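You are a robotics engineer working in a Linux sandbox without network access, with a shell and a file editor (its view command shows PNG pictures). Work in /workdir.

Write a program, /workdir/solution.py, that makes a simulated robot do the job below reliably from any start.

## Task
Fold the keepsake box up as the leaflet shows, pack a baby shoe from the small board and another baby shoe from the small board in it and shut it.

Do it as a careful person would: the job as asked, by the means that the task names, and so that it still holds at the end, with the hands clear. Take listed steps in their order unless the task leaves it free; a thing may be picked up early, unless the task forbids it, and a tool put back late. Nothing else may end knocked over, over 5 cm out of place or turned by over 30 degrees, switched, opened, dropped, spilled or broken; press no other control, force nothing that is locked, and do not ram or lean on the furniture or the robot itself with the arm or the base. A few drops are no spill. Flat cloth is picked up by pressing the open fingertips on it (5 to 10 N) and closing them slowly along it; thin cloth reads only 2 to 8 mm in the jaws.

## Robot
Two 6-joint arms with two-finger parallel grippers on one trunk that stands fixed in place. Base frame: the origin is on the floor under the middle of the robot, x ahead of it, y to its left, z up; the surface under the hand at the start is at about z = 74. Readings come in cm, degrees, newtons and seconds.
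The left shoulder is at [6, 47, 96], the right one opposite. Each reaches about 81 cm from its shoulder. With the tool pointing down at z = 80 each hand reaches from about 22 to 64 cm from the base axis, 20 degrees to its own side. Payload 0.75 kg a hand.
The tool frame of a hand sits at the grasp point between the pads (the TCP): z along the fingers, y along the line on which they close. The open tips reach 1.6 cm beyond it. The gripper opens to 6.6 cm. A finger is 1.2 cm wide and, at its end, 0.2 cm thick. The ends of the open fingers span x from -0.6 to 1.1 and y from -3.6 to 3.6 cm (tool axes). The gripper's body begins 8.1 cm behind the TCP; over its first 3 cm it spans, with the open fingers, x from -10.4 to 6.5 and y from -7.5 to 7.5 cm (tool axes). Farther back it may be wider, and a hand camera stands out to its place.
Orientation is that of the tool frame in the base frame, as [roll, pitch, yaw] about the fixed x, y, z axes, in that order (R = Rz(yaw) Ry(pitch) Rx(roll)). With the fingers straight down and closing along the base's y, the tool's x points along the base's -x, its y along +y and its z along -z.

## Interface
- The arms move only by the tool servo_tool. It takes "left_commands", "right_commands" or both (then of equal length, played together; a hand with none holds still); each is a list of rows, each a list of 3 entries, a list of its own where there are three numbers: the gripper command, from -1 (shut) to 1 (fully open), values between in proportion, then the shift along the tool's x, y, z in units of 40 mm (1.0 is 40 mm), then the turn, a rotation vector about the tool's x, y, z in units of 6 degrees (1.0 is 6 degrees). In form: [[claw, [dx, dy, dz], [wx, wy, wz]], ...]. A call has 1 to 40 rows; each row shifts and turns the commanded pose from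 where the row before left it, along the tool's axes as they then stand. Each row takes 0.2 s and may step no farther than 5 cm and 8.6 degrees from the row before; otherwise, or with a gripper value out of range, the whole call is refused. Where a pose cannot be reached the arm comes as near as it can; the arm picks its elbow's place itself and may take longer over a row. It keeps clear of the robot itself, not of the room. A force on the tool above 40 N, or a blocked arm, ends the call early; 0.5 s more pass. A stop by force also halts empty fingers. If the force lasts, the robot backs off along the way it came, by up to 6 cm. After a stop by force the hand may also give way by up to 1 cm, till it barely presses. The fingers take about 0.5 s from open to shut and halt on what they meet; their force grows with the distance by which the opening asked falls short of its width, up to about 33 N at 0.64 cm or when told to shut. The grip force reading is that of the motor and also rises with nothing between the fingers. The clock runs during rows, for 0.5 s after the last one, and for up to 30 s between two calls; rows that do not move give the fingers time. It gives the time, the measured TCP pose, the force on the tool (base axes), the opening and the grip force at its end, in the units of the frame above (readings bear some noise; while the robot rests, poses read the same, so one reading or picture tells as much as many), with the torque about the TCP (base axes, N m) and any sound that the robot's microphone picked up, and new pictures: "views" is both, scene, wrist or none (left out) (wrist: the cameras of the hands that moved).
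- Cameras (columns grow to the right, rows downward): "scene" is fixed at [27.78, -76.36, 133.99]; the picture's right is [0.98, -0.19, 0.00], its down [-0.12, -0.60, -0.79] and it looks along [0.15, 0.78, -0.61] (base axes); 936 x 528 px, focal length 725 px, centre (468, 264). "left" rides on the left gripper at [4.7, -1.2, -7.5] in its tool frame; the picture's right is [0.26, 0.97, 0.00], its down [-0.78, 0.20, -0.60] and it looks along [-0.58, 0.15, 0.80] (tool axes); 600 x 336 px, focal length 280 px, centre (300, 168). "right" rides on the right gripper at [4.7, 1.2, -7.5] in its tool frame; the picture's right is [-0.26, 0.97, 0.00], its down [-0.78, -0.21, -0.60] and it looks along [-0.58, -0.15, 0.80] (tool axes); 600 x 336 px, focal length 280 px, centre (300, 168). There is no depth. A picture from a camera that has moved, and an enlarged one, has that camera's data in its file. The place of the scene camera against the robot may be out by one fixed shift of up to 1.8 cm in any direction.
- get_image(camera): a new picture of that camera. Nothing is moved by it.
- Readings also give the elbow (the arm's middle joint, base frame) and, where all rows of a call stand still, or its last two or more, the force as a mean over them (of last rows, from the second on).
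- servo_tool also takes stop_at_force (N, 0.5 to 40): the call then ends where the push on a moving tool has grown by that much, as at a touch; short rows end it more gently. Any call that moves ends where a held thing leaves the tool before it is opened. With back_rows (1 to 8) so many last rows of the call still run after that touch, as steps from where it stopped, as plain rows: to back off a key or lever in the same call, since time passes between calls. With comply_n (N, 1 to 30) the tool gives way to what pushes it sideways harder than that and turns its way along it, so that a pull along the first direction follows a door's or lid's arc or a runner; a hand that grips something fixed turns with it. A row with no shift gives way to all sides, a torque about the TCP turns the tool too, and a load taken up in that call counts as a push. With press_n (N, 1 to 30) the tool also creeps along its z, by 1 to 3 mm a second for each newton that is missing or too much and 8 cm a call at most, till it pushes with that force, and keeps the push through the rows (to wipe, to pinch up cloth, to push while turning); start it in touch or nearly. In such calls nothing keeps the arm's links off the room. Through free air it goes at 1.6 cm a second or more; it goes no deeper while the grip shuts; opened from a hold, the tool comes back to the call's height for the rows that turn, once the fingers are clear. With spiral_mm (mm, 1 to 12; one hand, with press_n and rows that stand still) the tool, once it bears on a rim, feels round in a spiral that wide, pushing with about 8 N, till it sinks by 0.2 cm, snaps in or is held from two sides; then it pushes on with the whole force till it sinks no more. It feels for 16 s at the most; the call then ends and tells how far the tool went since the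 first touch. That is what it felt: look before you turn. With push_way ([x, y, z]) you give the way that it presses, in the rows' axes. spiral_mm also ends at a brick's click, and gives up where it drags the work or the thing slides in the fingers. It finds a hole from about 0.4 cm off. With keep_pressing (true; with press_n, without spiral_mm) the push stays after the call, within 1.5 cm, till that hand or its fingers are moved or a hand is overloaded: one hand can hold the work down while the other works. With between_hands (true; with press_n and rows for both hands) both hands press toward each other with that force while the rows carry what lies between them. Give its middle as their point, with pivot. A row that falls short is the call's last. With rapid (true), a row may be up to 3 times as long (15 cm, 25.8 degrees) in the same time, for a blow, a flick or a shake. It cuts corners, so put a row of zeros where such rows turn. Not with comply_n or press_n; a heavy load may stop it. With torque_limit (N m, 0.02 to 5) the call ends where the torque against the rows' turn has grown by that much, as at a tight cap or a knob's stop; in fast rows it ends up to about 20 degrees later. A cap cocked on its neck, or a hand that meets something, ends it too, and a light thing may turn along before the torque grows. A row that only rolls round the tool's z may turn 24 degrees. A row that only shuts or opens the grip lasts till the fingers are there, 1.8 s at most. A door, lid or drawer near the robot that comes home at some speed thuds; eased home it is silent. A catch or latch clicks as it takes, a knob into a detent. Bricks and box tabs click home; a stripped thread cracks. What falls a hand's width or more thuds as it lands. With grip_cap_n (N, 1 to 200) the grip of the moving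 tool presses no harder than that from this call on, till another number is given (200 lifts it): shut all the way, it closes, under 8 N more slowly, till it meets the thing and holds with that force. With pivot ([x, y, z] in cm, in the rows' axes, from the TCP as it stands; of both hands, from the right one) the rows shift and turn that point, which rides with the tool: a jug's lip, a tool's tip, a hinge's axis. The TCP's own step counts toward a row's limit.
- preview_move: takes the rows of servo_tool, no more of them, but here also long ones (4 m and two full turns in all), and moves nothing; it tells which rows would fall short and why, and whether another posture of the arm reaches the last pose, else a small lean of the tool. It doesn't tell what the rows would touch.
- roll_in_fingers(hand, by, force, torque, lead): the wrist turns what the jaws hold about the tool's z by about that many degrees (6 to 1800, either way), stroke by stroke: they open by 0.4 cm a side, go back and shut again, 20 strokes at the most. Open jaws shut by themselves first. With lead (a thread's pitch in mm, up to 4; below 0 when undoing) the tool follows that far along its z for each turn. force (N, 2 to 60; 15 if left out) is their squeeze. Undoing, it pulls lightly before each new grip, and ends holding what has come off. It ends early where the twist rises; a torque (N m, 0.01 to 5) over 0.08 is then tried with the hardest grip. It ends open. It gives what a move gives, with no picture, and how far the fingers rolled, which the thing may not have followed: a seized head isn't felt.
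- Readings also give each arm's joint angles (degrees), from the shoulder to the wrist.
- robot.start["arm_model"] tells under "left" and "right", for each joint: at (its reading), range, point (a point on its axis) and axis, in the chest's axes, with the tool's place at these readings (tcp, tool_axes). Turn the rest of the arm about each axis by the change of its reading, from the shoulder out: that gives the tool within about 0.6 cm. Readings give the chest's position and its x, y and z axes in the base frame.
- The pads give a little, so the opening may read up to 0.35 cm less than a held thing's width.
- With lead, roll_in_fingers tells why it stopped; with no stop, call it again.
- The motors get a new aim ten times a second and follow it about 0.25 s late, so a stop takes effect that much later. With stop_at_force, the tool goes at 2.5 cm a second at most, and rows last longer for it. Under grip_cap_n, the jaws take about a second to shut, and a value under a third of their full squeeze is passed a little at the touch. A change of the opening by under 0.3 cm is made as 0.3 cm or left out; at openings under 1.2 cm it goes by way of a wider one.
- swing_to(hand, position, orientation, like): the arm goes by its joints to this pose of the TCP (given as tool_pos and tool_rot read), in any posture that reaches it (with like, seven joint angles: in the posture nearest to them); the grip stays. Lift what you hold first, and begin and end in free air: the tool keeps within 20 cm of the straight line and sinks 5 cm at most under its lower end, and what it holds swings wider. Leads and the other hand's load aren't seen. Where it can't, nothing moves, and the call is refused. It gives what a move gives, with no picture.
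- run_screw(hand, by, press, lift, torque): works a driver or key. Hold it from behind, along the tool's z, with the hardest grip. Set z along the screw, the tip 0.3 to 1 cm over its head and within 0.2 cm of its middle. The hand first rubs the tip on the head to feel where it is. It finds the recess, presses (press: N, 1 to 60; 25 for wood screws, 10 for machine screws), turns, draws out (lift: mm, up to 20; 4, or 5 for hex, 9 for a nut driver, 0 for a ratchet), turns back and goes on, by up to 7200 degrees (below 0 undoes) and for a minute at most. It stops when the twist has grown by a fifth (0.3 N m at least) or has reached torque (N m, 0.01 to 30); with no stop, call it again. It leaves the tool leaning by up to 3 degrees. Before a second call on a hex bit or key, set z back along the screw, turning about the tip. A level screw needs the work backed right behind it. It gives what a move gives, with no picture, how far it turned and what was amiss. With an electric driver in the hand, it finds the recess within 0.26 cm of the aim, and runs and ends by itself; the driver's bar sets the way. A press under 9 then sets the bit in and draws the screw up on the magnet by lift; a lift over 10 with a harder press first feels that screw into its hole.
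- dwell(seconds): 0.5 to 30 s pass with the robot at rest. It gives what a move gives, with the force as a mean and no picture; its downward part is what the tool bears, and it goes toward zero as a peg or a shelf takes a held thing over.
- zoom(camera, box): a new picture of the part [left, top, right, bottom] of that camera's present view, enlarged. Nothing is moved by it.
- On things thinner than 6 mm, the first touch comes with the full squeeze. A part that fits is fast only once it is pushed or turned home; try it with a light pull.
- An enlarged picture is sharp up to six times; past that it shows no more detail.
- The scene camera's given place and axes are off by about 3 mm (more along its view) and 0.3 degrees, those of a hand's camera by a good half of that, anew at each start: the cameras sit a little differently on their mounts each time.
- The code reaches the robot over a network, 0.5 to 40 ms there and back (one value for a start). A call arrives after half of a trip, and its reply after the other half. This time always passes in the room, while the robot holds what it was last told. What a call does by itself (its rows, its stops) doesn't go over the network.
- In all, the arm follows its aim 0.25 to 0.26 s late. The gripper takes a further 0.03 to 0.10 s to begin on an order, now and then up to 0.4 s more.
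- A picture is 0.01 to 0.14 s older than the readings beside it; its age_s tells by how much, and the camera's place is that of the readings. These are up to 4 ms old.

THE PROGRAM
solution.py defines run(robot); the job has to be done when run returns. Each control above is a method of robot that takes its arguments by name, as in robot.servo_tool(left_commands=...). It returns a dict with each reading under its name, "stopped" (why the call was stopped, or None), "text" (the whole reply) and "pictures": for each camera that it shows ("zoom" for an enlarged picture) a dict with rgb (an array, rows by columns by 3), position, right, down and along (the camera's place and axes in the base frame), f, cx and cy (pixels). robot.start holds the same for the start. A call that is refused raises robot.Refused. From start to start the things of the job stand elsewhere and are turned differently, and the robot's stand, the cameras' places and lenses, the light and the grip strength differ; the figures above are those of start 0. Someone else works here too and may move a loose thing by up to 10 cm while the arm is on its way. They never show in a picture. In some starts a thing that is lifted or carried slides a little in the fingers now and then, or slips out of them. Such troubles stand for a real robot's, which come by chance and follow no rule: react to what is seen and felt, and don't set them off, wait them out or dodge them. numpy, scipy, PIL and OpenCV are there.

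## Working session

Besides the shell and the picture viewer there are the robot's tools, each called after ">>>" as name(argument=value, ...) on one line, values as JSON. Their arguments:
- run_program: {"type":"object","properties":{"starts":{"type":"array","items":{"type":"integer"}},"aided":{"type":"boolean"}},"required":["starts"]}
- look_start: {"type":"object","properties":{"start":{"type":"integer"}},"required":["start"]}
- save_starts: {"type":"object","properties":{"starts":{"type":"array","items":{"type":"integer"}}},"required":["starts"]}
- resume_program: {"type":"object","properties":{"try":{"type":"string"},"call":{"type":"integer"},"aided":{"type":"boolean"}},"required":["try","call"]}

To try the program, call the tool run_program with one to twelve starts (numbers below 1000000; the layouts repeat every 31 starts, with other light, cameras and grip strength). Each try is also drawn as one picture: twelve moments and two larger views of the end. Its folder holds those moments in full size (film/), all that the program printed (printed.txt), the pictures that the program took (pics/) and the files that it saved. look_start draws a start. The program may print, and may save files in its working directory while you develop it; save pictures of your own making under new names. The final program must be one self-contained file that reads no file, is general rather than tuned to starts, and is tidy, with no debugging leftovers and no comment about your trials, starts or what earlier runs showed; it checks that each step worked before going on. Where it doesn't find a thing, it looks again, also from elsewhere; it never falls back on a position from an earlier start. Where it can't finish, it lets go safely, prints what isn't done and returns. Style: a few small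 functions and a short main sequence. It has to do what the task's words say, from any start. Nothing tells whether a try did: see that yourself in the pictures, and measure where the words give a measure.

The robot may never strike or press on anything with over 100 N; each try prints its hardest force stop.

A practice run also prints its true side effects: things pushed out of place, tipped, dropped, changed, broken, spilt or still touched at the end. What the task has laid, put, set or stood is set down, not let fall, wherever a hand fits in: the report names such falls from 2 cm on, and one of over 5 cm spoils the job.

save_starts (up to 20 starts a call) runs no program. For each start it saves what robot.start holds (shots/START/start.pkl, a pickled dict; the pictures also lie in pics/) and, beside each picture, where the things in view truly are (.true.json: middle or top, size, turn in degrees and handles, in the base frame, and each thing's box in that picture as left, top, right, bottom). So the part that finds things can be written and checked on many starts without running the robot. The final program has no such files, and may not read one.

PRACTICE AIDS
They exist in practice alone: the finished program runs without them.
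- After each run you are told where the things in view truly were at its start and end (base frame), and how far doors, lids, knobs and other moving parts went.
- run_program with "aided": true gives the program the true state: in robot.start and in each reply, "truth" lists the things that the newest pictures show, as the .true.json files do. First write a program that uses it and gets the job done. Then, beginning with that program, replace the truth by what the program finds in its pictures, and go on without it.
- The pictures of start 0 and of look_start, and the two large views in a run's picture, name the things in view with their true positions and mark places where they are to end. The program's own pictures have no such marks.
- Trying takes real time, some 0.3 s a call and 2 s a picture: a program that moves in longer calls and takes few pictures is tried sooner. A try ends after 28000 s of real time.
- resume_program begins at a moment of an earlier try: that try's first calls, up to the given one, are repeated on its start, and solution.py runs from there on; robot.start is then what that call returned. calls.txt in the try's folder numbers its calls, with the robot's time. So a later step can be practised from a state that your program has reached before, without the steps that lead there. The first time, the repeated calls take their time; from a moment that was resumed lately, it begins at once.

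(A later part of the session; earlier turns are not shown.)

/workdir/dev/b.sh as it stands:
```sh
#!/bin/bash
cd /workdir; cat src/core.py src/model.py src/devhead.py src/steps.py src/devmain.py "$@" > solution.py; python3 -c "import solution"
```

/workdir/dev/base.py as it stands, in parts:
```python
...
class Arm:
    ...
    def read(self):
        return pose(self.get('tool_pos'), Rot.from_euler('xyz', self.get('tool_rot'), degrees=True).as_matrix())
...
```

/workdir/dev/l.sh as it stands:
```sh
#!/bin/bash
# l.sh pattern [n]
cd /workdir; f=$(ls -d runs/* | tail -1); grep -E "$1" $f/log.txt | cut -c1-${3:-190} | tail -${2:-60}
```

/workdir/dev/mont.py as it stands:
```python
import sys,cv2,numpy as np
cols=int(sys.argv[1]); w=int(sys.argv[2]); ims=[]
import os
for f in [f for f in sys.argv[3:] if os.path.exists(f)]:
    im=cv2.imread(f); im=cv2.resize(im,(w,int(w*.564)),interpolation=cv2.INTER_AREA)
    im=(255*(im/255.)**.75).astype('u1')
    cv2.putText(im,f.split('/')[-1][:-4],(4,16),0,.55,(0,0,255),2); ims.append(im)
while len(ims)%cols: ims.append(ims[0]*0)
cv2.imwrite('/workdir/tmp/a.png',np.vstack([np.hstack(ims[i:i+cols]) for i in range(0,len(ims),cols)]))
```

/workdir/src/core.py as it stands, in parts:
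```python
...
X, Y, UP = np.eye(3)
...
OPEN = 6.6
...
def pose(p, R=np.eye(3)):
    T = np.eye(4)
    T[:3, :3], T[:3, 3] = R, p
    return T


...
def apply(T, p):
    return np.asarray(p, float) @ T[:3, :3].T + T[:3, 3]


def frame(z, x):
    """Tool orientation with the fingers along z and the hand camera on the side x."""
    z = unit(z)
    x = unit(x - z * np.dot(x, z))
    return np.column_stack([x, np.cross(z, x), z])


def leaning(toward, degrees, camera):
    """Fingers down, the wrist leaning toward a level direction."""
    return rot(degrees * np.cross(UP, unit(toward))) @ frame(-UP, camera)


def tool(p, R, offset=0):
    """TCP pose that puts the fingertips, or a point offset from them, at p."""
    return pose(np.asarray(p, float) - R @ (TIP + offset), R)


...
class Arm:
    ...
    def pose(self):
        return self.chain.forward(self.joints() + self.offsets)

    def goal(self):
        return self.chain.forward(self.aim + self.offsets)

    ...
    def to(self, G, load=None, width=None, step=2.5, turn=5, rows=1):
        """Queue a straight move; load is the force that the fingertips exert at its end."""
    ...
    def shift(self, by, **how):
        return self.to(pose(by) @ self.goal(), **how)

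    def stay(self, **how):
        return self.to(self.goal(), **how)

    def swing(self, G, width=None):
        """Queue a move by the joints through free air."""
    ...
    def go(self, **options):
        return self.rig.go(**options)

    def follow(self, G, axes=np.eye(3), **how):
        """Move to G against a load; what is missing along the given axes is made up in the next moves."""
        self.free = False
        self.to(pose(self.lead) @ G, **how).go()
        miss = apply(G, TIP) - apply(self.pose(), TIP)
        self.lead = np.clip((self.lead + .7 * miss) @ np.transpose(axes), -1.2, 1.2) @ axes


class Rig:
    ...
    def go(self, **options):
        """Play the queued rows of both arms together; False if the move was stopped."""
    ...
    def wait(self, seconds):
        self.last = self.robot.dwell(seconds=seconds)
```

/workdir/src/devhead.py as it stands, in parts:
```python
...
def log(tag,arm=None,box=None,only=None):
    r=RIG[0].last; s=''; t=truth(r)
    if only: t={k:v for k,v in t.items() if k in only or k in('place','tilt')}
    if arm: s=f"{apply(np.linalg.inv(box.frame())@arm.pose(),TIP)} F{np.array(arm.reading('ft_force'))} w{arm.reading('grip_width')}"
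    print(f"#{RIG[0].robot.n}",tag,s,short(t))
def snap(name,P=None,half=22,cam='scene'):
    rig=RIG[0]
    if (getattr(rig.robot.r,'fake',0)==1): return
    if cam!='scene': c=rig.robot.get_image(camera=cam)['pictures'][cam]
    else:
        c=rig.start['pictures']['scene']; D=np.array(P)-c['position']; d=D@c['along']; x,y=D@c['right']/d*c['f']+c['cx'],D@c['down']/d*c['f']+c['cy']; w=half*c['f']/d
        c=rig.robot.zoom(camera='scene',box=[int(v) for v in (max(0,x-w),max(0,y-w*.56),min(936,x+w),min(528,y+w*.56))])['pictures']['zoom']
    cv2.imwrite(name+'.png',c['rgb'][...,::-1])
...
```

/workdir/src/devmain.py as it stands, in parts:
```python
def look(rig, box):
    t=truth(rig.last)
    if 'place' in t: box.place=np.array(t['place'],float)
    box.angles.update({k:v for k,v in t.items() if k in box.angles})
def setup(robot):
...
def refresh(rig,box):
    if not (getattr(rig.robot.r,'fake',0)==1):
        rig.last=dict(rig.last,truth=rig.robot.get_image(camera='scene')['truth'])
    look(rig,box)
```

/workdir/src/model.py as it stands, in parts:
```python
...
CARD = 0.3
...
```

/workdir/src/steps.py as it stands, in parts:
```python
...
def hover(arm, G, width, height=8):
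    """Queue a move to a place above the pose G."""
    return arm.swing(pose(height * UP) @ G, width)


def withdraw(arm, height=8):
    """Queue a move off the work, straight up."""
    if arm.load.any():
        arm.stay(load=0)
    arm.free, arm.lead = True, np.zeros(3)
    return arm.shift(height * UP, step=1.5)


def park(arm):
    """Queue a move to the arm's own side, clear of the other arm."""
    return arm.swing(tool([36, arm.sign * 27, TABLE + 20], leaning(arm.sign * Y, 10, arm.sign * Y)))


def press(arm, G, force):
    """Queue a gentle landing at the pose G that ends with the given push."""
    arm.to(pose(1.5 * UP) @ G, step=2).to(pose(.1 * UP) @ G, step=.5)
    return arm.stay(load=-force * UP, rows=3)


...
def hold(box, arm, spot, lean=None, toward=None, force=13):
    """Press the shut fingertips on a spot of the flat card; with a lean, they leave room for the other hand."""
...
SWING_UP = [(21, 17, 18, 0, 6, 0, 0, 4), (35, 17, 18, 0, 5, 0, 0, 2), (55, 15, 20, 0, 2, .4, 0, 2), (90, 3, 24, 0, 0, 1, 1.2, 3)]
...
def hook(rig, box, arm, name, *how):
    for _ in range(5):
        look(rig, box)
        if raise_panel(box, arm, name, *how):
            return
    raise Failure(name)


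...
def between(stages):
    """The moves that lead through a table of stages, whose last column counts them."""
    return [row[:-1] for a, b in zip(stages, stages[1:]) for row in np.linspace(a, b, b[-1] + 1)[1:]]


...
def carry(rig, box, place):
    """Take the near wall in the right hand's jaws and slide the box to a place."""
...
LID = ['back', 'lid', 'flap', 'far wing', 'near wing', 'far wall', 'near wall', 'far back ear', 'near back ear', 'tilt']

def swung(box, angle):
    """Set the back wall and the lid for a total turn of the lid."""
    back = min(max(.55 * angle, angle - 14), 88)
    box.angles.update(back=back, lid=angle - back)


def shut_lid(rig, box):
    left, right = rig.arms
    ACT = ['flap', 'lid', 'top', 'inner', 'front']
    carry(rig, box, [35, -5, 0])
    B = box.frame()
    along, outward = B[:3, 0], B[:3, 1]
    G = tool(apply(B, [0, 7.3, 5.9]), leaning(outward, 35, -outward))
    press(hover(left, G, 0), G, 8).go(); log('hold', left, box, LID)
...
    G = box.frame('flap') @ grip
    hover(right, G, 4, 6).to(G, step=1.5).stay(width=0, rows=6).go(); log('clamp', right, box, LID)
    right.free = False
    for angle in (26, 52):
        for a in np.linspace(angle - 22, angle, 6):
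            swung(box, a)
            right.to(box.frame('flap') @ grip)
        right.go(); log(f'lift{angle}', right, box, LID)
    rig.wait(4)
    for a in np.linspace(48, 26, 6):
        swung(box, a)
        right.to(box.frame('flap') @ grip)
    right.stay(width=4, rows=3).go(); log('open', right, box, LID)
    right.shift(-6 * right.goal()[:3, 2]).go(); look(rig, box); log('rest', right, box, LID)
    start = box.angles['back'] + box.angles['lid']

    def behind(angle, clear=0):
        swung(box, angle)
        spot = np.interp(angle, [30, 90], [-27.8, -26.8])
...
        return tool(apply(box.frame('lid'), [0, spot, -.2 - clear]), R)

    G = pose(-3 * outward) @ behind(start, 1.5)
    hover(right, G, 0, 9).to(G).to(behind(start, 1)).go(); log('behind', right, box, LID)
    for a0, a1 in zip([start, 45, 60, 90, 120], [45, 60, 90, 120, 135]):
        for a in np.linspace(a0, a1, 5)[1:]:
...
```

View /workdir/tmp/a.png

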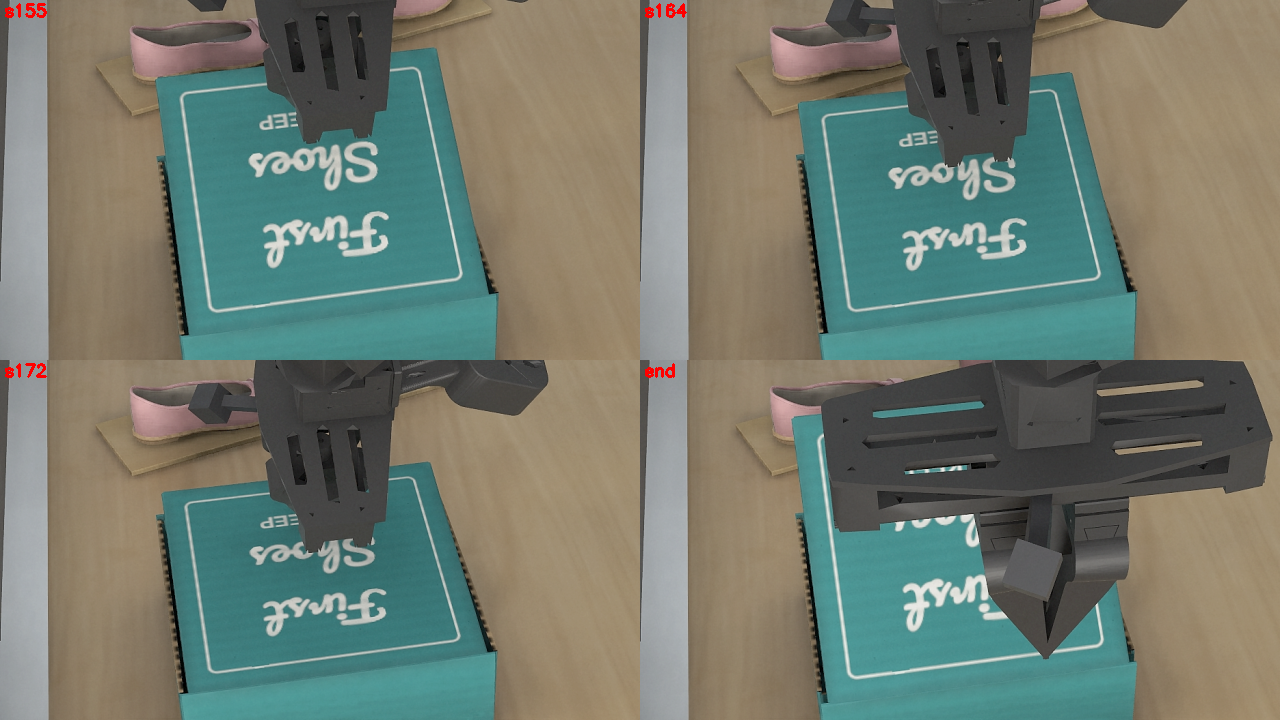

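```bash
cd /workdir; grep -n "" runs/052_start0/calls.txt | sed -n '364,370p'; python3 - <<'EOF'
s=open('src/steps.py').read()
s=s[:s.index("def swung")]+'''def swung(box, angle):
    """Set the back wall and the lid for a total turn of the lid."""
    back = min(max(.55 * angle, angle - 14), 88)
    box.angles.update(back=back, lid=angle - back)


def fold_flap(rig, box, peak=95):
    left, right = rig.arms
    hold(box, left, (0, -18.5), 32, force=17).go()
    hook(rig, box, right, 'flap', X, -.5, SWING_UP[:2] + [(55, 19, 14, 0, 2, .4, 0, 2), (peak, 22, 8, 0, 0, 1, 0, 3)])
    park(right); park(withdraw(left)).go(); look(rig, box)


def shut_lid(rig, box):
    left, right = rig.arms
    ACT = ['flap', 'lid', 'top', 'inner', 'front']
    carry(rig, box, [35, -5, 0])
    B = box.frame()
    along, outward = B[:3, 0], B[:3, 1]
    slanted = leaning(outward, 35, -outward)
    G = tool(apply(B, [0, 7.3, 5.9]), slanted)
    press(hover(left, G, 0), G, 8).go(); log('hold', left, box, LID)
    grip = tool([0, -31, CARD / 2], frame(Y, -X))
    G = box.frame('flap') @ grip
    right.swing(G @ pose(-6 * UP), 4).to(G, step=1.5).stay(width=0, rows=6).go(); log('clamp', right, box, LID)
    right.free = False
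    for angle in np.linspace(0, 75, 14)[1:]:
        swung(box, angle)
        right.to(box.frame('flap') @ grip)
    right.go(); log(f'lift', right, box, LID)
    rig.wait(3)
    for a in np.linspace(70, 35, 6):
        swung(box, a)
        right.to(box.frame('flap') @ grip)
    right.stay(width=5, rows=3).go(); log('open', right, box, LID)
    right.shift(-6 * right.goal()[:3, 2]).go(); look(rig, box); log('rest', right, box, LID)
    start = box.angles['back'] + box.angles['lid']

    def behind(angle, clear=0):
        swung(box, angle)
        spot = np.interp(angle, [30, 65, 125], [-27.5, -27, -22.2])
        R = leaning(-outward, np.interp(angle, [30, 90, 180], [40, 25, 25]), -along)
        return tool(apply(box.frame('lid'), [0, spot, -.2 - clear]), R)

    def on_flap(angle, at=3.4, clear=0):
        return tool(apply(box.frame('flap', angle), [0, -28.97 - at, -clear]), slanted, X / 2)

    G = pose(-4 * outward) @ behind(start, 1)
    hover(right, G, 0, 9).to(G).to(behind(start, 1)).go(); log('behind', right, box, LID)
    for a in np.linspace(start, 130, 20)[1:]:
        right.to(behind(a), step=1.5)
    right.go(); log(f'push', right, box, LID)
    left.stay(load=0).shift(2 * UP + 1 * outward).shift(7 * outward + 5 * UP).go(); log('left off', right, box, LID)
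    for a in (140, 150, 150):
        right.follow(behind(a), [UP], load=-3 * UP, step=.7); log(f'push{a}', right, box, LID)
    look(rig, box)
    first = box.angles['flap']
    left.to(on_flap(first, clear=2.5), step=1.5).go(); log('front', left, box, LID); snap('s0', apply(B, [0, 3, 6]), 18)
    for a in np.linspace(first, 102, 4):
        right.to(pose(right.lead) @ behind(150), load=-np.interp(a, [first, 80], [3, 5]) * UP)
        left.follow(on_flap(a), load=5 * (a > first) * box.frame('flap', a)[:3, 2], step=.7); log(f'flap{a:.0f}', left, box, LID)
    snap('s1', apply(B, [0, 3, 6]), 18)
    for a, at in ((155, 3.4), (160, 3.2), (164, 2.8), (168, 2)):
        right.to(pose(right.lead) @ behind(a), rows=3)
        left.follow(on_flap(102, at), step=.7, rows=3); log(f'tuck{a}', left, box, LID)
    snap('s2', apply(B, [0, 3, 6]), 18)
    left.shift(3 * outward + 1 * UP, load=0, step=1); park(withdraw(left, 5)).go(); log('left off', right, box, LID)
    for a in (174, 180):
        right.follow(behind(a), [UP], load=-7 * UP, step=.7); log(f'push{a}', right, box, LID)
    right.stay(load=-14 * UP, rows=3).go(); log('press', right, box, LID)
    rig.wait(10); log('press', right, box, LID)
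    park(withdraw(right)).go(); refresh(rig, box); log('shut', None, box, LID)
    rig.wait(30); refresh(rig, box); log('shut', None, box, LID); snap('end', apply(B, [0, 3, 6]), 18)
'''
open('src/steps.py','w').write(s)
EOF
cat > src/x5.py <<'EOF'
TRAY={'far wall':90,'near wall':90,'far front ear':90,'near front ear':90,'far back ear':88,'near back ear':88,'front':90,'top':80,'inner':99}
def run(robot):
    rig,box=setup(robot); refresh(rig,box)
    box.angles.update(TRAY); box.angles.update({'far wing':100,'near wing':94})
    if FAKE:
        box.place=np.array([32.5,6.7,8.]); park(rig.left); park(rig.right).go()
    fold_flap(rig,box)
    shut_lid(rig,box)
EOF
dev/b.sh src/x5.py && python3 dev/fake.py
```

```text
364:364 777.9 s servo_tool
365:365 786.8 s servo_tool
366:366 788.9 s servo_tool
367:367 797.1 s servo_tool
368:368 805.7 s servo_tool
369:369 807.0 s servo_tool
370:370 812.8 s servo_tool
calls 72 time 199.1999999999999 #75 shut   None!! 3 fold_flap:668 left mount 0.4 from far back ear; left mount 0.5 from near back ear
!! 42 fold_flap:670 left mount 0.3 from far back ear; left mount 0.3 from near back ear
!! 45 carry:639<shut_lid:676 right finger1 0.3 from near front ear
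```

>>> resume_program(try="052_start0", call=367, aided=true)

```text
start 0: the program ran to its end; ended at 1010 s after 86 calls; force stops 0; side effects: none; picture: runs/055_start0/film.png
truly, at the start (base frame, cm): keepsake box middle [41.0, -1.6, 74.1], turned -171.0 degrees; baby shoe middle [44.2, 27.9, 76.2], turned -68.0 degrees; keepsake box inside top [41.0, -1.8, 74.3], turned -171.0 degrees; baby shoe middle [30.9, 23.5, 76.2], turned -73.0 degrees; keepsake box right side middle [30.2, -3.4, 74.1], turned to -0.0 degrees (shut 90.0, open 0.0); keepsake box right back ear middle [32.0, -14.0, 74.1], turned to 0.0 degrees (shut 90.0, open 0.0); keepsake box back wall middle [42.8, -12.4, 74.1], turned to -0.0 degrees (shut 90.0, open 0.0); keepsake box right front ear middle [28.5, 7.2, 74.1], turned to -0.0 degrees (shut 90.0, open 0.0); keepsake box right lid wing middle [34.9, -24.6, 74.1], turned to 0.0 degrees (shut 90.0, open 0.0); keepsake box lid middle [44.5, -22.6, 74.1], turned to 0.0 degrees (shut 90.0, open 0.0); keepsake box front wall middle [39.2, 9.2, 74.1], turned to -0.0 degrees (shut 90.0, open 0.0); keepsake box left side middle [51.8, 0.2, 74.1], turned to -0.0 degrees (shut 90.0, open 0.0); keepsake box left back ear middle [53.5, -10.4, 74.1], turned to 0.0 degrees (shut 90.0, open 0.0); keepsake box wall top middle [38.7, 12.2, 74.1], turned to -0.0 degrees (shut 90.0, open 0.0); small board middle [37.5, 25.8, 74.2], turned -71.0 degrees; keepsake box inner wall middle [38.2, 15.2, 74.1], turned to -0.0 degrees (shut 90.0, open 0.0)
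truly, at the end (base frame, cm): keepsake box middle [35.0, -4.8, 74.1], turned -179.0 degrees; baby shoe middle [44.2, 27.9, 76.2], turned -68.0 degrees; keepsake box inside top [35.1, -5.0, 74.3], turned -179.0 degrees; baby shoe middle [30.9, 23.5, 76.2], turned -73.0 degrees; keepsake box lid middle [35.2, -14.2, 85.8], turned to 54.3 degrees (shut 90.0, open 0.0); keepsake box lid flap middle [35.2, -10.6, 94.9], turned to 24.2 degrees (shut 90.0, open 0.0); keepsake box left lid wing middle [42.5, -12.0, 85.6], turned to 99.3 degrees (shut 90.0, open 0.0); keepsake box right lid wing middle [27.6, -12.3, 85.6], turned to 93.6 degrees (shut 90.0, open 0.0); small board middle [37.5, 25.8, 74.2], turned -71.0 degrees; keepsake box back wall middle [35.2, -14.7, 76.3], turned to 51.9 degrees (shut 90.0, open 0.0); keepsake box left back ear middle [40.5, -12.7, 76.9], turned to 88.2 degrees (shut 90.0, open 0.0); keepsake box right back ear middle [30.0, -12.9, 76.9], turned to 87.9 degrees (shut 90.0, open 0.0); keepsake box wall top middle [34.9, 3.0, 79.7], turned to 82.4 degrees (shut 90.0, open 0.0); keepsake box left side middle [43.2, -4.7, 76.9], turned to 89.2 degrees (shut 90.0, open 0.0); keepsake box right side middle [26.9, -5.0, 76.9], turned to 90.0 degrees (shut 90.0, open 0.0); keepsake box front wall middle [34.9, 3.3, 76.9], turned to 89.5 degrees (shut 90.0, open 0.0)
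truly, parts that move: keepsake box right side turns from 90 (shut) to 0 (open) degrees: -0 at the start, -0 to 90.3 on the way, 90 at the end; keepsake box right back ear turns from 90 (shut) to 0 (open) degrees: 0 at the start, 0 to 90 on the way, 87.9 at the end; keepsake box back wall turns from 90 (shut) to 0 (open) degrees: -0 at the start, -0.9 to 90.5 on the way, 51.9 at the end; keepsake box right front ear turns from 90 (shut) to 0 (open) degrees: -0 at the start, -0 to 89.6 on the way, 89.6 at the end; keepsake box right lid wing turns from 90 (shut) to 0 (open) degrees: 0 at the start, 0 to 159.4 on the way, 93.6 at the end; keepsake box lid turns from 90 (shut) to 0 (open) degrees: 0 at the start, -0.3 to 88 on the way, 54.3 at the end; keepsake box front wall turns from 90 (shut) to 0 (open) degrees: -0 at the start, -0 to 90.5 on the way, 89.5 at the end; keepsake box left side turns from 90 (shut) to 0 (open) degrees: -0 at the start, -0 to 89.2 on the way, 89.2 at the end
```

```bash
cd /workdir; dev/l.sh "." 36 170 | sed -E 's/ (nw|fw|fwg|nwg|top|front|inner)=[0-9]+//g'; python3 dev/mont.py 2 640 runs/055_start0/s0.png runs/055_start0/s1.png runs/055_start0/s2.png runs/055_start0/end.png
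```

```text
#41 arc95 lead-0.10 r0.15 g0.57 [ -0.7 -26.9   4.7] F[ 2.1 -2.5 -0.3] w3.95 flap=93 [32.5, 6.7, 8.0]
#42 hold lead-0.16 [ -0.8 -26.9   4.5] F[ 0.9 -2.1  2. ] w3.95 flap=95 [32.5, 6.7, 8.0]
#43 hold lead-0.16 [ -1.  -27.    4.5] F[ 1.9 -0.7 -1.9] w3.95 flap=93 [32.5, 6.7, 8.0]
#44 hold lead-0.14 [ -1.  -27.    4.5] F[ 0.8 -0.2 -2.7] w3.95 flap=92 [32.5, 6.7, 8.0]
#45 hold lead-0.12 [ -1.  -27.    4.6] F[ 1.  -1.6 -2.4] w3.95 flap=92 [32.5, 6.7, 8.0]
#46 rest [ -0.7 -29.5  12.6] F[ 0.8  0.2 -1.8] w6.54 flap=52 [32.5, 6.7, 8.0]
#49 held [-7.9 -0.3  2.9] F[1.3 0.3 2.2] w0.19 nbe=87 fbe=83 [32.7, 6.8, 8.0]
#50 carried [-7.9  0.2  3.8] F[ 0.6  1.4 -1. ] w0.19 tilt=1 nbe=87 fbe=83 [35.3, -4.3, 0.0]
#51 placed  flap=52 fbe=83 nbe=87 [35.3, -4.3, 0.0]
#53 hold [0.2 7.2 6.2] F[ 0.2  0.6 14.2] w0.0 nbe=87 fbe=83 flap=52 [35.3, -4.3, 0.0]
#54 clamp [  0.4 -29.9   1.9] F[-0.3 -3.   1.1] w0.19 flap=51 lid=1 nbe=87 fbe=83 [35.3, -4.2, 0.0]
#55 lift [  0.1 -13.9  21.1] F[-2.  -3.4 -0.1] w0.19 flap=54 lid=14 fbe=87 nbe=88 back=61 [35.2, -4.3, 0.0]
#57 open [ -0.2 -26.1  12.8] F[ 0.4  0.9 -0.3] w4.98 flap=53 fbe=87 nbe=88 back=24 [35.2, -4.3, 0.0]
#58 rest [ -0.2 -26.4  18.8] F[ 0.3  0.4 -1.9] w4.98 flap=53 fbe=87 nbe=88 back=24 [35.2, -4.3, 0.0]
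#59 behind [ -0.2 -26.6   5.6] F[-1.5 -0.3  1.9] w0.0 flap=53 fbe=87 back=24 nbe=88 [35.2, -4.3, 0.0]
#60 push [ 0.2 -3.4 12.1] F[-1.9 -3.2  2.1] w0.0 lid=38 flap=52 back=90 fbe=90 nbe=90 [35.2, -4.3, 0.0]
#61 left off [ 0.2 -3.4 12.1] F[-2.  -2.8  1.1] w0.0 lid=38 flap=52 back=90 fbe=90 nbe=90 [35.2, -4.3, 0.0]
#62 push140 [ 0.1 -2.5 10.7] F[-1.5 -2.9  2.1] w0.0 lid=49 flap=52 back=90 fbe=90 nbe=90 [35.2, -4.3, 0.0]
#63 push150 [ 0.1 -1.9  9.9] F[-0.1 -3.7  1.3] w0.0 lid=57 flap=52 back=90 fbe=90 nbe=90 [35.2, -4.3, 0.0]
#64 push150 [ 0.  -1.7 10.1] F[-0.2  0.7 -0.2] w0.0 lid=54 flap=52 back=90 fbe=90 nbe=90 [35.1, -3.9, 0.0]
#65 front [-0.2  8.9 15.5] F[-2.9  1.3  0.5] w0.0 lid=54 flap=52 back=90 fbe=90 nbe=90 [35.1, -3.7, 0.0]
#67 flap52 [ 0.1  8.4 12.1] F[0.7 0.6 1.9] w0.0 lid=56 flap=68 back=90 fbe=90 nbe=90 [35.1, -3.3, 0.0]
#68 flap69 [-0.5  8.  10.7] F[-2.   0.2  1.8] w0.0 lid=61 flap=67 back=90 fbe=90 nbe=90 [34.7, -4.4, 1.0]
#69 flap85 [-0.1  7.2 10.4] F[-2.1  3.5  0.1] w0.0 lid=62 flap=71 back=90 fbe=90 nbe=90 [34.8, -4.9, 0.0]
#70 flap102 [ 0.1  6.5 10. ] F[-2.1  4.4  0.9] w0.0 lid=64 flap=79 back=90 fbe=90 [34.9, -5.3, 0.0]
#72 tuck155 [-0.   6.6  8.7] F[0.4 0.6 2. ] w0.0 flap=66 lid=70 back=90 fbe=90 nbe=90 [34.8, -6.0, 1.0]
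#73 tuck160 [-0.1  6.9  7.4] F[-0.1  1.1  2. ] w0.0 flap=63 lid=74 back=90 fbe=90 nbe=90 [34.8, -6.0, 1.0]
#74 tuck164 [-0.1  7.1  6.8] F[ 0.8 -0.2  1.6] w0.0 flap=57 lid=78 back=90 fbe=90 nbe=90 [34.8, -6.0, 1.0]
#75 tuck168 [-0.1  7.2  6.5] F[0.1 0.5 1.7] w0.0 flap=53 lid=81 back=90 fbe=90 nbe=90 [34.8, -6.0, 1.0]
#77 left off [-0.2 -0.7  7.3] F[-2.2 -2.2  2.1] w0.0 lid=81 flap=53 back=90 fbe=90 [34.9, -5.9, 1.0]
#78 push174 [-0.2 -0.6  6.6] F[1.3 1.1 3.9] w0.0 lid=86 flap=41 back=90 fbe=90 [34.9, -5.9, 1.0]
#79 push180 [-0.2 -0.5  6.2] F[-1.5 -4.  12. ] w0.0 lid=87 flap=19 back=90 fbe=90 [34.9, -5.9, 1.0]
#80 press [-0.2 -0.5  6.2] F[-0.8 -0.3 15.9] w0.0 lid=88 flap=9 back=90 fbe=90 [34.9, -5.9, 1.0]
#81 press [-0.2 -0.5  6.2] F[-0.6 -0.8 15.3] w0.0 lid=88 flap=9 back=90 fbe=90 [34.9, -5.9, 1.0]
#83 shut  lid=54 flap=24 back=52 fbe=88 nbe=88 [35.0, -4.8, 1.0]
#85 shut  lid=54 flap=24 back=52 fbe=88 nbe=88 [35.0, -4.8, 1.0]
```

View /workdir/tmp/a.png

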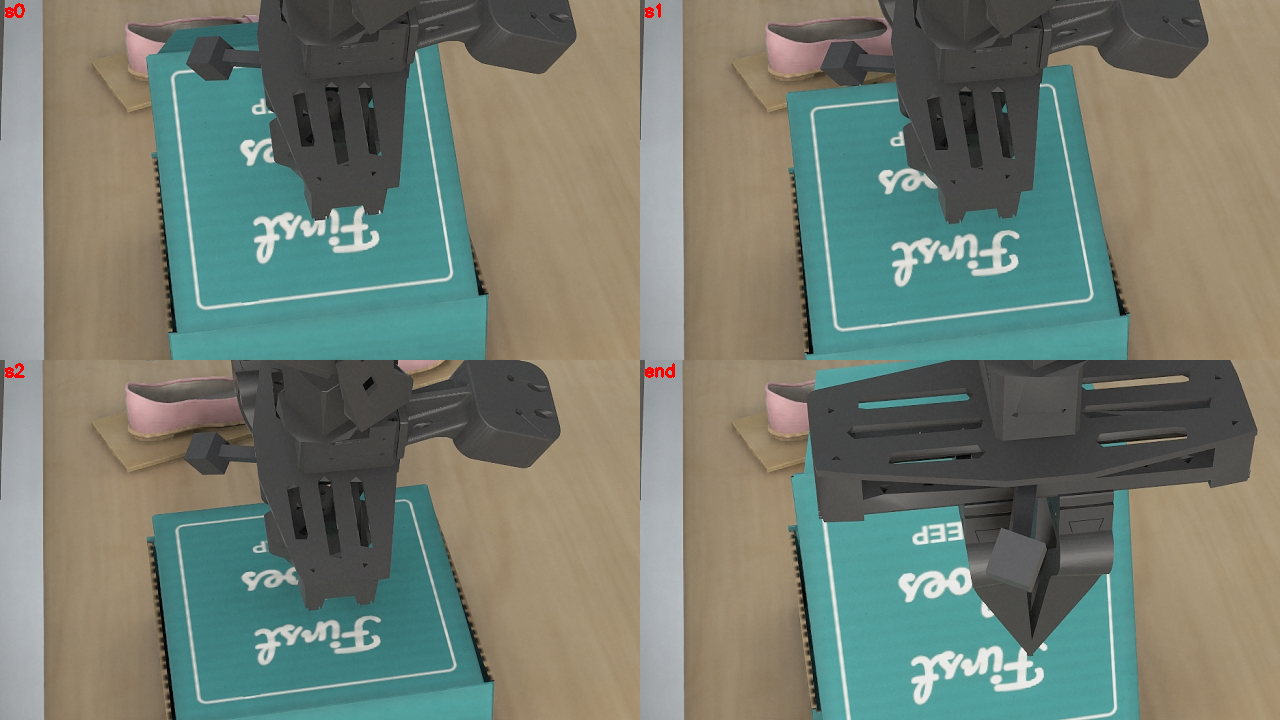

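```bash
cd /workdir; python3 - <<'EOF'
s=open('src/steps.py').read()
s=s[:s.index("    def behind(angle, clear=0):")]+'''    def behind(v, z, lean, width):
        return dict(G=tool(apply(B, [0, v, z]), leaning(-outward, lean, -along), width / 2 * Y), width=width)

    def on_lid(angle, clear=0):
        swung(box, angle)
        spot = np.interp(angle, [30, 65, 120], [-27.5, -27, -21.6])
        _, v, z = apply(np.linalg.inv(B) @ box.frame('lid'), [0, spot, -.2 - clear])
        return behind(v, z, np.interp(angle, [30, 80, 120], [40, 30, 50]), np.interp(angle, [70, 115], [0, OPEN]))

    def on_flap(lid, flap, at, clear=0):
        box.angles.update(back=90, lid=lid, flap=flap)
        return tool(apply(box.frame('flap'), [0, -28.97 - at, -clear]), slanted, X / 2)

    G = on_lid(start, 1)['G']
    hover(right, pose(-4 * outward) @ G, 0, 9).shift(-9 * UP).to(G).go(); log('behind', right, box, LID)
    for a in np.linspace(start, 120, 20)[1:]:
        right.to(**on_lid(a), step=1.5)
    right.to(**behind(-4.2, 10, 50, OPEN), step=.7).go(); log(f'push', right, box, LID)
    left.stay(load=0).shift(2 * UP + 1 * outward).shift(7 * outward + 5 * UP).go(); log('left off', right, box, LID)
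    for _ in range(2):
        right.follow(**behind(-4, 8.4, 50, OPEN), load=-5 * UP, step=.7); log(f'push', right, box, LID)
    first = box.angles['flap']
    left.to(on_flap(57, first, 3, 3), step=1.5).go(); log('front', left, box, LID); snap('s0', apply(B, [0, 3, 6]), 18)
    stages = [(57, first, 3, 0, 0), (58, 80, 3, 4, 2), (61, 105, 3, 7, 2), (72, 110, 3, 7, 3), (79, 103, 1.7, 7, 2)]
    for lid, flap, at, push in between(stages):
        G = on_flap(lid, flap, at)
        load = push * box.frame('flap')[:3, 2]
        right.to(pose(right.lead) @ behind(-4, 5.9 + 4 / np.tan(np.radians(lid)), 50, OPEN)['G'], load=(load @ outward) * -outward - 3 * UP, rows=3)
        left.follow(G, load=load, step=.7, rows=3); log(f'tuck{lid:.0f},{flap:.0f} lead{left.lead}', left, box, LID); log('', right, box, ['x'])
    snap('s2', apply(B, [0, 3, 6]), 18)
    left.shift(3 * outward + 1 * UP, load=0, step=1); right.stay(load=-6 * UP).go(); log('left off', right, box, LID)
    left.lead = np.zeros(3)
    G = tool(apply(B, [0, 5.5, 6]), slanted)
    left.shift(3 * UP).to(pose(4 * UP) @ G).to(G, load=-3 * UP, step=.5).stay(load=-9 * UP, rows=3).go(); log('press', left, box, LID)
    park(withdraw(right)).go(); log('press', left, box, LID)
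    rig.wait(5); log('press', left, box, LID)
    park(withdraw(left)).go(); refresh(rig, box); log('shut', None, box, LID)
    rig.wait(30); refresh(rig, box); log('shut', None, box, LID); snap('end', apply(B, [0, 3, 6]), 18)
'''
open('src/steps.py','w').write(s)
EOF
sed -i 's/^    fold_flap(rig,box)/    box.angles["flap"]=52/' src/x5.py
dev/b.sh src/x5.py && python3 dev/fake.py; grep -n "" runs/055_start0/calls.txt | sed -n '412,418p'
```

```text
calls 29 time 129.09999999999997 #32 shut   None
412:412 863.1 s servo_tool
413:413 866.3 s servo_tool
414:414 874.9 s servo_tool
415:415 876.1 s servo_tool
416:416 885.3 s servo_tool
417:417 887.4 s servo_tool
418:418 896.4 s servo_tool!! 2 carry:637<shut_lid:676 right finger-1 near stand x=18.9 z=82.6
!! 12 shut_lid:715 right finger-1 0.0 from back
!! 14 follow:214<shut_lid:718 right finger-1 0.0 from back
!! 15 follow:214<shut_lid:718 right finger-1 0.0 from back
!! 17 follow:214<shut_lid:726 right finger-1 0.0 from back
!! 18 follow:214<shut_lid:726 right finger-1 0.0 from back
!! 19 follow:214<shut_lid:726 right finger-1 0.0 from back
!! 20 follow:214<shut_lid:726 right finger-1 0.0 from back
!! 21 follow:214<shut_lid:726 right finger-1 0.0 from back
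!! 22 follow:214<shut_lid:726 right finger-1 0.0 from back
!! 23 follow:214<shut_lid:726 right finger-1 0.0 from back
!! 24 follow:214<shut_lid:726 right finger-1 0.0 from back
!! 25 follow:214<shut_lid:726 right finger-1 0.0 from back
!! 26 shut_lid:728 right finger-1 0.0 from back
!! 28 shut_lid:732 right finger-1 0.0 from back
```

```bash
cd /workdir; sed -i 's/\[-27.5, -27, -21.6\]/[-27.5, -27, -19.9]/; s/behind(-4.2, 10, 50, OPEN)/behind(-4.9, 9.3, 50, OPEN)/; s/behind(-4, /behind(-4.1, /' src/steps.py; dev/b.sh src/x5.py && python3 dev/fake.py 2>&1 | head -5
```

```text
!! 2 carry:637<shut_lid:676 right finger-1 near stand x=18.9 z=82.6
!! 14 follow:214<shut_lid:718 right finger-1 0.1 from back
!! 15 follow:214<shut_lid:718 right finger-1 0.0 from back
!! 17 follow:214<shut_lid:726 right finger-1 0.1 from back
!! 18 follow:214<shut_lid:726 right finger-1 0.1 from back
```

>>> resume_program(try="055_start0", call=414, aided=true)

```text
start 0: the program ran to its end; ended at 1006 s after 36 calls; force stops 0; side effects: none; picture: runs/056_start0/film.png
truly, at the start (base frame, cm): keepsake box middle [41.0, -1.6, 74.1], turned -171.0 degrees; baby shoe middle [44.2, 27.9, 76.2], turned -68.0 degrees; keepsake box inside top [41.0, -1.8, 74.3], turned -171.0 degrees; baby shoe middle [30.9, 23.5, 76.2], turned -73.0 degrees; keepsake box right side middle [30.2, -3.4, 74.1], turned to -0.0 degrees (shut 90.0, open 0.0); keepsake box right back ear middle [32.0, -14.0, 74.1], turned to 0.0 degrees (shut 90.0, open 0.0); keepsake box back wall middle [42.8, -12.4, 74.1], turned to -0.0 degrees (shut 90.0, open 0.0); keepsake box right front ear middle [28.5, 7.2, 74.1], turned to -0.0 degrees (shut 90.0, open 0.0); keepsake box right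 lid wing middle [34.9, -24.6, 74.1], turned to 0.0 degrees (shut 90.0, open 0.0); keepsake box lid middle [44.5, -22.6, 74.1], turned to 0.0 degrees (shut 90.0, open 0.0); keepsake box front wall middle [39.2, 9.2, 74.1], turned to -0.0 degrees (shut 90.0, open 0.0); keepsake box left side middle [51.8, 0.2, 74.1], turned to -0.0 degrees (shut 90.0, open 0.0); keepsake box left back ear middle [53.5, -10.4, 74.1], turned to 0.0 degrees (shut 90.0, open 0.0); keepsake box wall top middle [38.7, 12.2, 74.1], turned to -0.0 degrees (shut 90.0, open 0.0); small board middle [37.5, 25.8, 74.2], turned -71.0 degrees; keepsake box inner wall middle [38.2, 15.2, 74.1], turned to -0.0 degrees (shut 90.0, open 0.0)
truly, at the end (base frame, cm): keepsake box middle [34.8, -3.6, 74.1], turned -180.0 degrees; baby shoe middle [44.2, 27.9, 76.2], turned -68.0 degrees; baby shoe middle [30.9, 23.5, 76.2], turned -73.0 degrees; small board middle [37.5, 25.8, 74.2], turned -71.0 degrees; keepsake box back wall middle [34.8, -11.9, 76.9], turned to 87.9 degrees (shut 90.0, open 0.0); keepsake box left back ear middle [40.1, -11.5, 76.9], turned to 89.5 degrees (shut 90.0, open 0.0); keepsake box wall top middle [34.8, 4.2, 79.7], turned to 81.4 degrees (shut 90.0, open 0.0); keepsake box lid middle [34.8, -4.3, 79.3], turned to 94.5 degrees (shut 90.0, open 0.0); keepsake box front wall middle [34.8, 4.5, 76.9], turned to 89.6 degrees (shut 90.0, open 0.0); keepsake box inner wall middle [34.8, 3.8, 77.0], turned to 97.8 degrees (shut 90.0, open 0.0); keepsake box left front ear middle [40.0, 4.2, 76.9], turned to 89.6 degrees (shut 90.0, open 0.0); keepsake box right front ear middle [29.6, 4.2, 76.9], turned to 89.6 degrees (shut 90.0, open 0.0); keepsake box left lid wing middle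 [42.2, -4.1, 77.2], turned to 98.8 degrees (shut 90.0, open 0.0); keepsake box lid flap middle [34.8, 3.4, 76.7], turned to 85.3 degrees (shut 90.0, open 0.0); keepsake box left side middle [43.0, -3.6, 76.9], turned to 89.7 degrees (shut 90.0, open 0.0); keepsake box right lid wing middle [27.2, -4.1, 77.2], turned to 93.5 degrees (shut 90.0, open 0.0)
truly, parts that move: keepsake box right side turns from 90 (shut) to 0 (open) degrees: -0 at the start, -0 to 90.2 on the way, 90 at the end; keepsake box right back ear turns from 90 (shut) to 0 (open) degrees: 0 at the start, 0 to 90 on the way, 89.5 at the end; keepsake box back wall turns from 90 (shut) to 0 (open) degrees: -0 at the start, -0.4 to 90.4 on the way, 87.9 at the end; keepsake box right front ear turns from 90 (shut) to 0 (open) degrees: -0 at the start, -0 to 89.6 on the way, 89.6 at the end; keepsake box right lid wing turns from 90 (shut) to 0 (open) degrees: 0 at the start, 0 to 93.8 on the way, 93.5 at the end; keepsake box lid turns from 90 (shut) to 0 (open) degrees: 0 at the start, -0.3 to 94.5 on the way, 94.5 at the end; keepsake box front wall turns from 90 (shut) to 0 (open) degrees: -0 at the start, -0 to 90.3 on the way, 89.6 at the end; keepsake box left side turns from 90 (shut) to 0 (open) degrees: -0 at the start, -0 to 89.7 on the way, 89.7 at the end
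```

```bash
cd /workdir; dev/l.sh "." 40 170 | sed -E 's/ (nw|fw|fwg|nwg|top|front|inner|fbe|nbe)=[0-9]+//g'; python3 dev/mont.py 2 640 runs/056_start0/s0.png runs/056_start0/s2.png runs/056_start0/film/09*.png runs/056_start0/end.png
```

```text
#2 held [-8.7 -0.5  2.7] F[-1.  -1.4  2.2] w0.19 [32.0, 6.8, 9.0]
#3 carried [-8.   0.2  3.9] F[ 1.4  2.3 -2.1] w0.19 tilt=2 [35.2, -4.1, 0.0]
#4 placed  flap=52 [35.2, -4.1, 0.0]
#5 hold [-0.2  7.6  6.1] F[ 1.7  0.5 13.9] w0.0 flap=52 [35.2, -4.2, 0.0]
#6 clamp [  0.3 -29.9   1.8] F[-2.1 -1.2  0.8] w0.19 flap=52 [35.2, -4.1, 0.0]
#7 lift [  0.1 -14.1  21.1] F[-1.6 -4.7  0. ] w0.19 flap=53 lid=14 back=60 [35.2, -4.2, 0.0]
#9 open [ -0.2 -26.2  13. ] F[2.5 1.4 0.2] w4.98 flap=53 back=24 [35.2, -4.2, 0.0]
#10 rest [ -0.3 -26.3  19. ] F[ 0.7 -1.  -1.5] w4.98 flap=53 back=24 [35.2, -4.2, 0.0]
#11 behind [ -0.2 -26.6   5.7] F[-1.9 -0.7  1.7] w0.0 flap=53 back=24 [35.2, -4.2, 0.0]
#12 push [ 0.2 -7.1  7. ] F[-1.1 -1.8  4.2] w6.57 back=90 lid=41 flap=52 [35.2, -4.2, 0.0]
#13 left off [ 0.2 -7.1  6.9] F[ 0.3 -1.2  3.6] w6.57 back=90 lid=42 flap=52 [35.2, -4.2, 0.0]
#14 push [ 0.1 -6.6  5.6] F[-1.2 -0.9  3.5] w6.57 back=90 lid=59 flap=52 [35.2, -4.2, 0.0]
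#15 push [-0.2 -6.3  5.8] F[ 0.  -1.8 -0.3] w6.57 back=90 lid=56 flap=52 [35.0, -3.7, -1.0]
#16 front [-0.2  9.2 15.5] F[-1.7  1.9 -0.4] w0.0 back=90 flap=52 lid=55 [35.0, -3.6, -1.0]
#18 tuck58,66 lead[-0.1 -0.1  0.1] [ 0.1  7.9 12. ] F[-2.5  3.5  2.4] w0.0 flap=74 back=89 lid=58 [35.1, -3.6, -1.0]
#18  [-0.2 -5.9  6.1] F[-0.3 -1.  -0.3] w6.54  [35.1, -3.6, -1.0]
#19 tuck58,80 lead[-0.1 -0.1  0.1] [ 0.   7.3 11.3] F[-0.8  4.3  2.2] w0.0 flap=88 back=88 lid=59 [35.1, -3.7, -1.0]
#19  [-0.1 -5.7  6.2] F[-0.9 -2.8  0.2] w6.57  [35.1, -3.7, -1.0]
#20 tuck60,92 lead[-0.1  0.   0.1] [ 0.   6.9 10.5] F[-1.4  4.9  2. ] w0.0 flap=102 back=89 lid=59 [35.1, -3.7, -1.0]
#20  [-0.1 -5.7  6. ] F[-1.3 -4.6  6.5] w6.57  [35.1, -3.7, -1.0]
#21 tuck61,105 lead[0.2 0.2 0. ] [-0.6  6.2 10.1] F[-1.6  5.3  0.8] w0.0 flap=120 back=90 lid=58 [35.0, -3.6, 0.0]
#21  [-0.1 -5.5  6. ] F[-2.3 -6.5  7.2] w6.61  [35.0, -3.6, 0.0]
#22 tuck65,107 lead[ 0.5  0.5 -0.2] [-0.3  6.3  9.2] F[-1.4  2.1  1. ] w0.0 flap=123 back=90 lid=59 [35.0, -3.4, 0.0]
#22  [-0.  -5.3  5.8] F[-1.7 -5.3  7.4] w6.61  [35.0, -3.4, 0.0]
#23 tuck68,108 lead[ 0.5  0.8 -0.2] [-0.1  6.5  8.1] F[1.  0.9 1.4] w0.0 flap=123 back=90 lid=61 [35.0, -3.3, 0.0]
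#23  [-0.  -5.3  5.6] F[-0.7 -4.8  6.8] w6.61  [35.0, -3.3, 0.0]
#24 tuck72,110 lead[ 0.6  0.9 -0.3] [-0.1  6.7  7.2] F[0.2 0.5 0.7] w0.0 flap=122 back=90 lid=65 [35.0, -3.3, 0.0]
#24  [-0.  -5.3  5.2] F[-0.1 -4.1  6.8] w6.61  [35.0, -3.3, 0.0]
#25 tuck76,106 lead[ 0.6  0.9 -0.3] [0.  7.1 6.8] F[-0.5  1.1  0.1] w0.0 flap=119 back=90 lid=68 [35.0, -3.3, 0.0]
#25  [-0.  -5.2  5. ] F[-0.2 -5.   6.8] w6.61  [35.0, -3.3, 0.0]
#26 tuck79,103 lead[ 0.6  1.  -0.3] [-0.   7.3  6.6] F[-0.2  1.1  0.5] w0.0 flap=117 back=90 lid=71 [35.0, -3.3, 0.0]
#26  [-0.  -5.2  4.8] F[-1.6 -3.9  7.7] w6.61  [35.0, -3.3, 0.0]
#28 left off [-0.4 -6.   3.8] F[0.2 3.1 4.1] w6.61 back=87 flap=92 lid=87 [34.8, -3.6, 0.0]
#29 press [-0.2  5.7  5.5] F[ 2.2 -0.6  8.6] w0.0 back=88 flap=86 lid=94 [34.8, -3.6, 0.0]
#30 press [-0.2  5.7  5.5] F[ 0.5  0.3 10. ] w0.0 flap=86 lid=94 back=89 [34.8, -3.6, 0.0]
#31 press [-0.2  5.7  5.5] F[ 0.4 -0.1 10.1] w0.0 flap=86 lid=94 back=89 [34.8, -3.6, 0.0]
#33 shut  back=88 lid=94 flap=85 [34.8, -3.6, 0.0]
#35 shut  back=88 lid=94 flap=85 [34.8, -3.6, 0.0]
```

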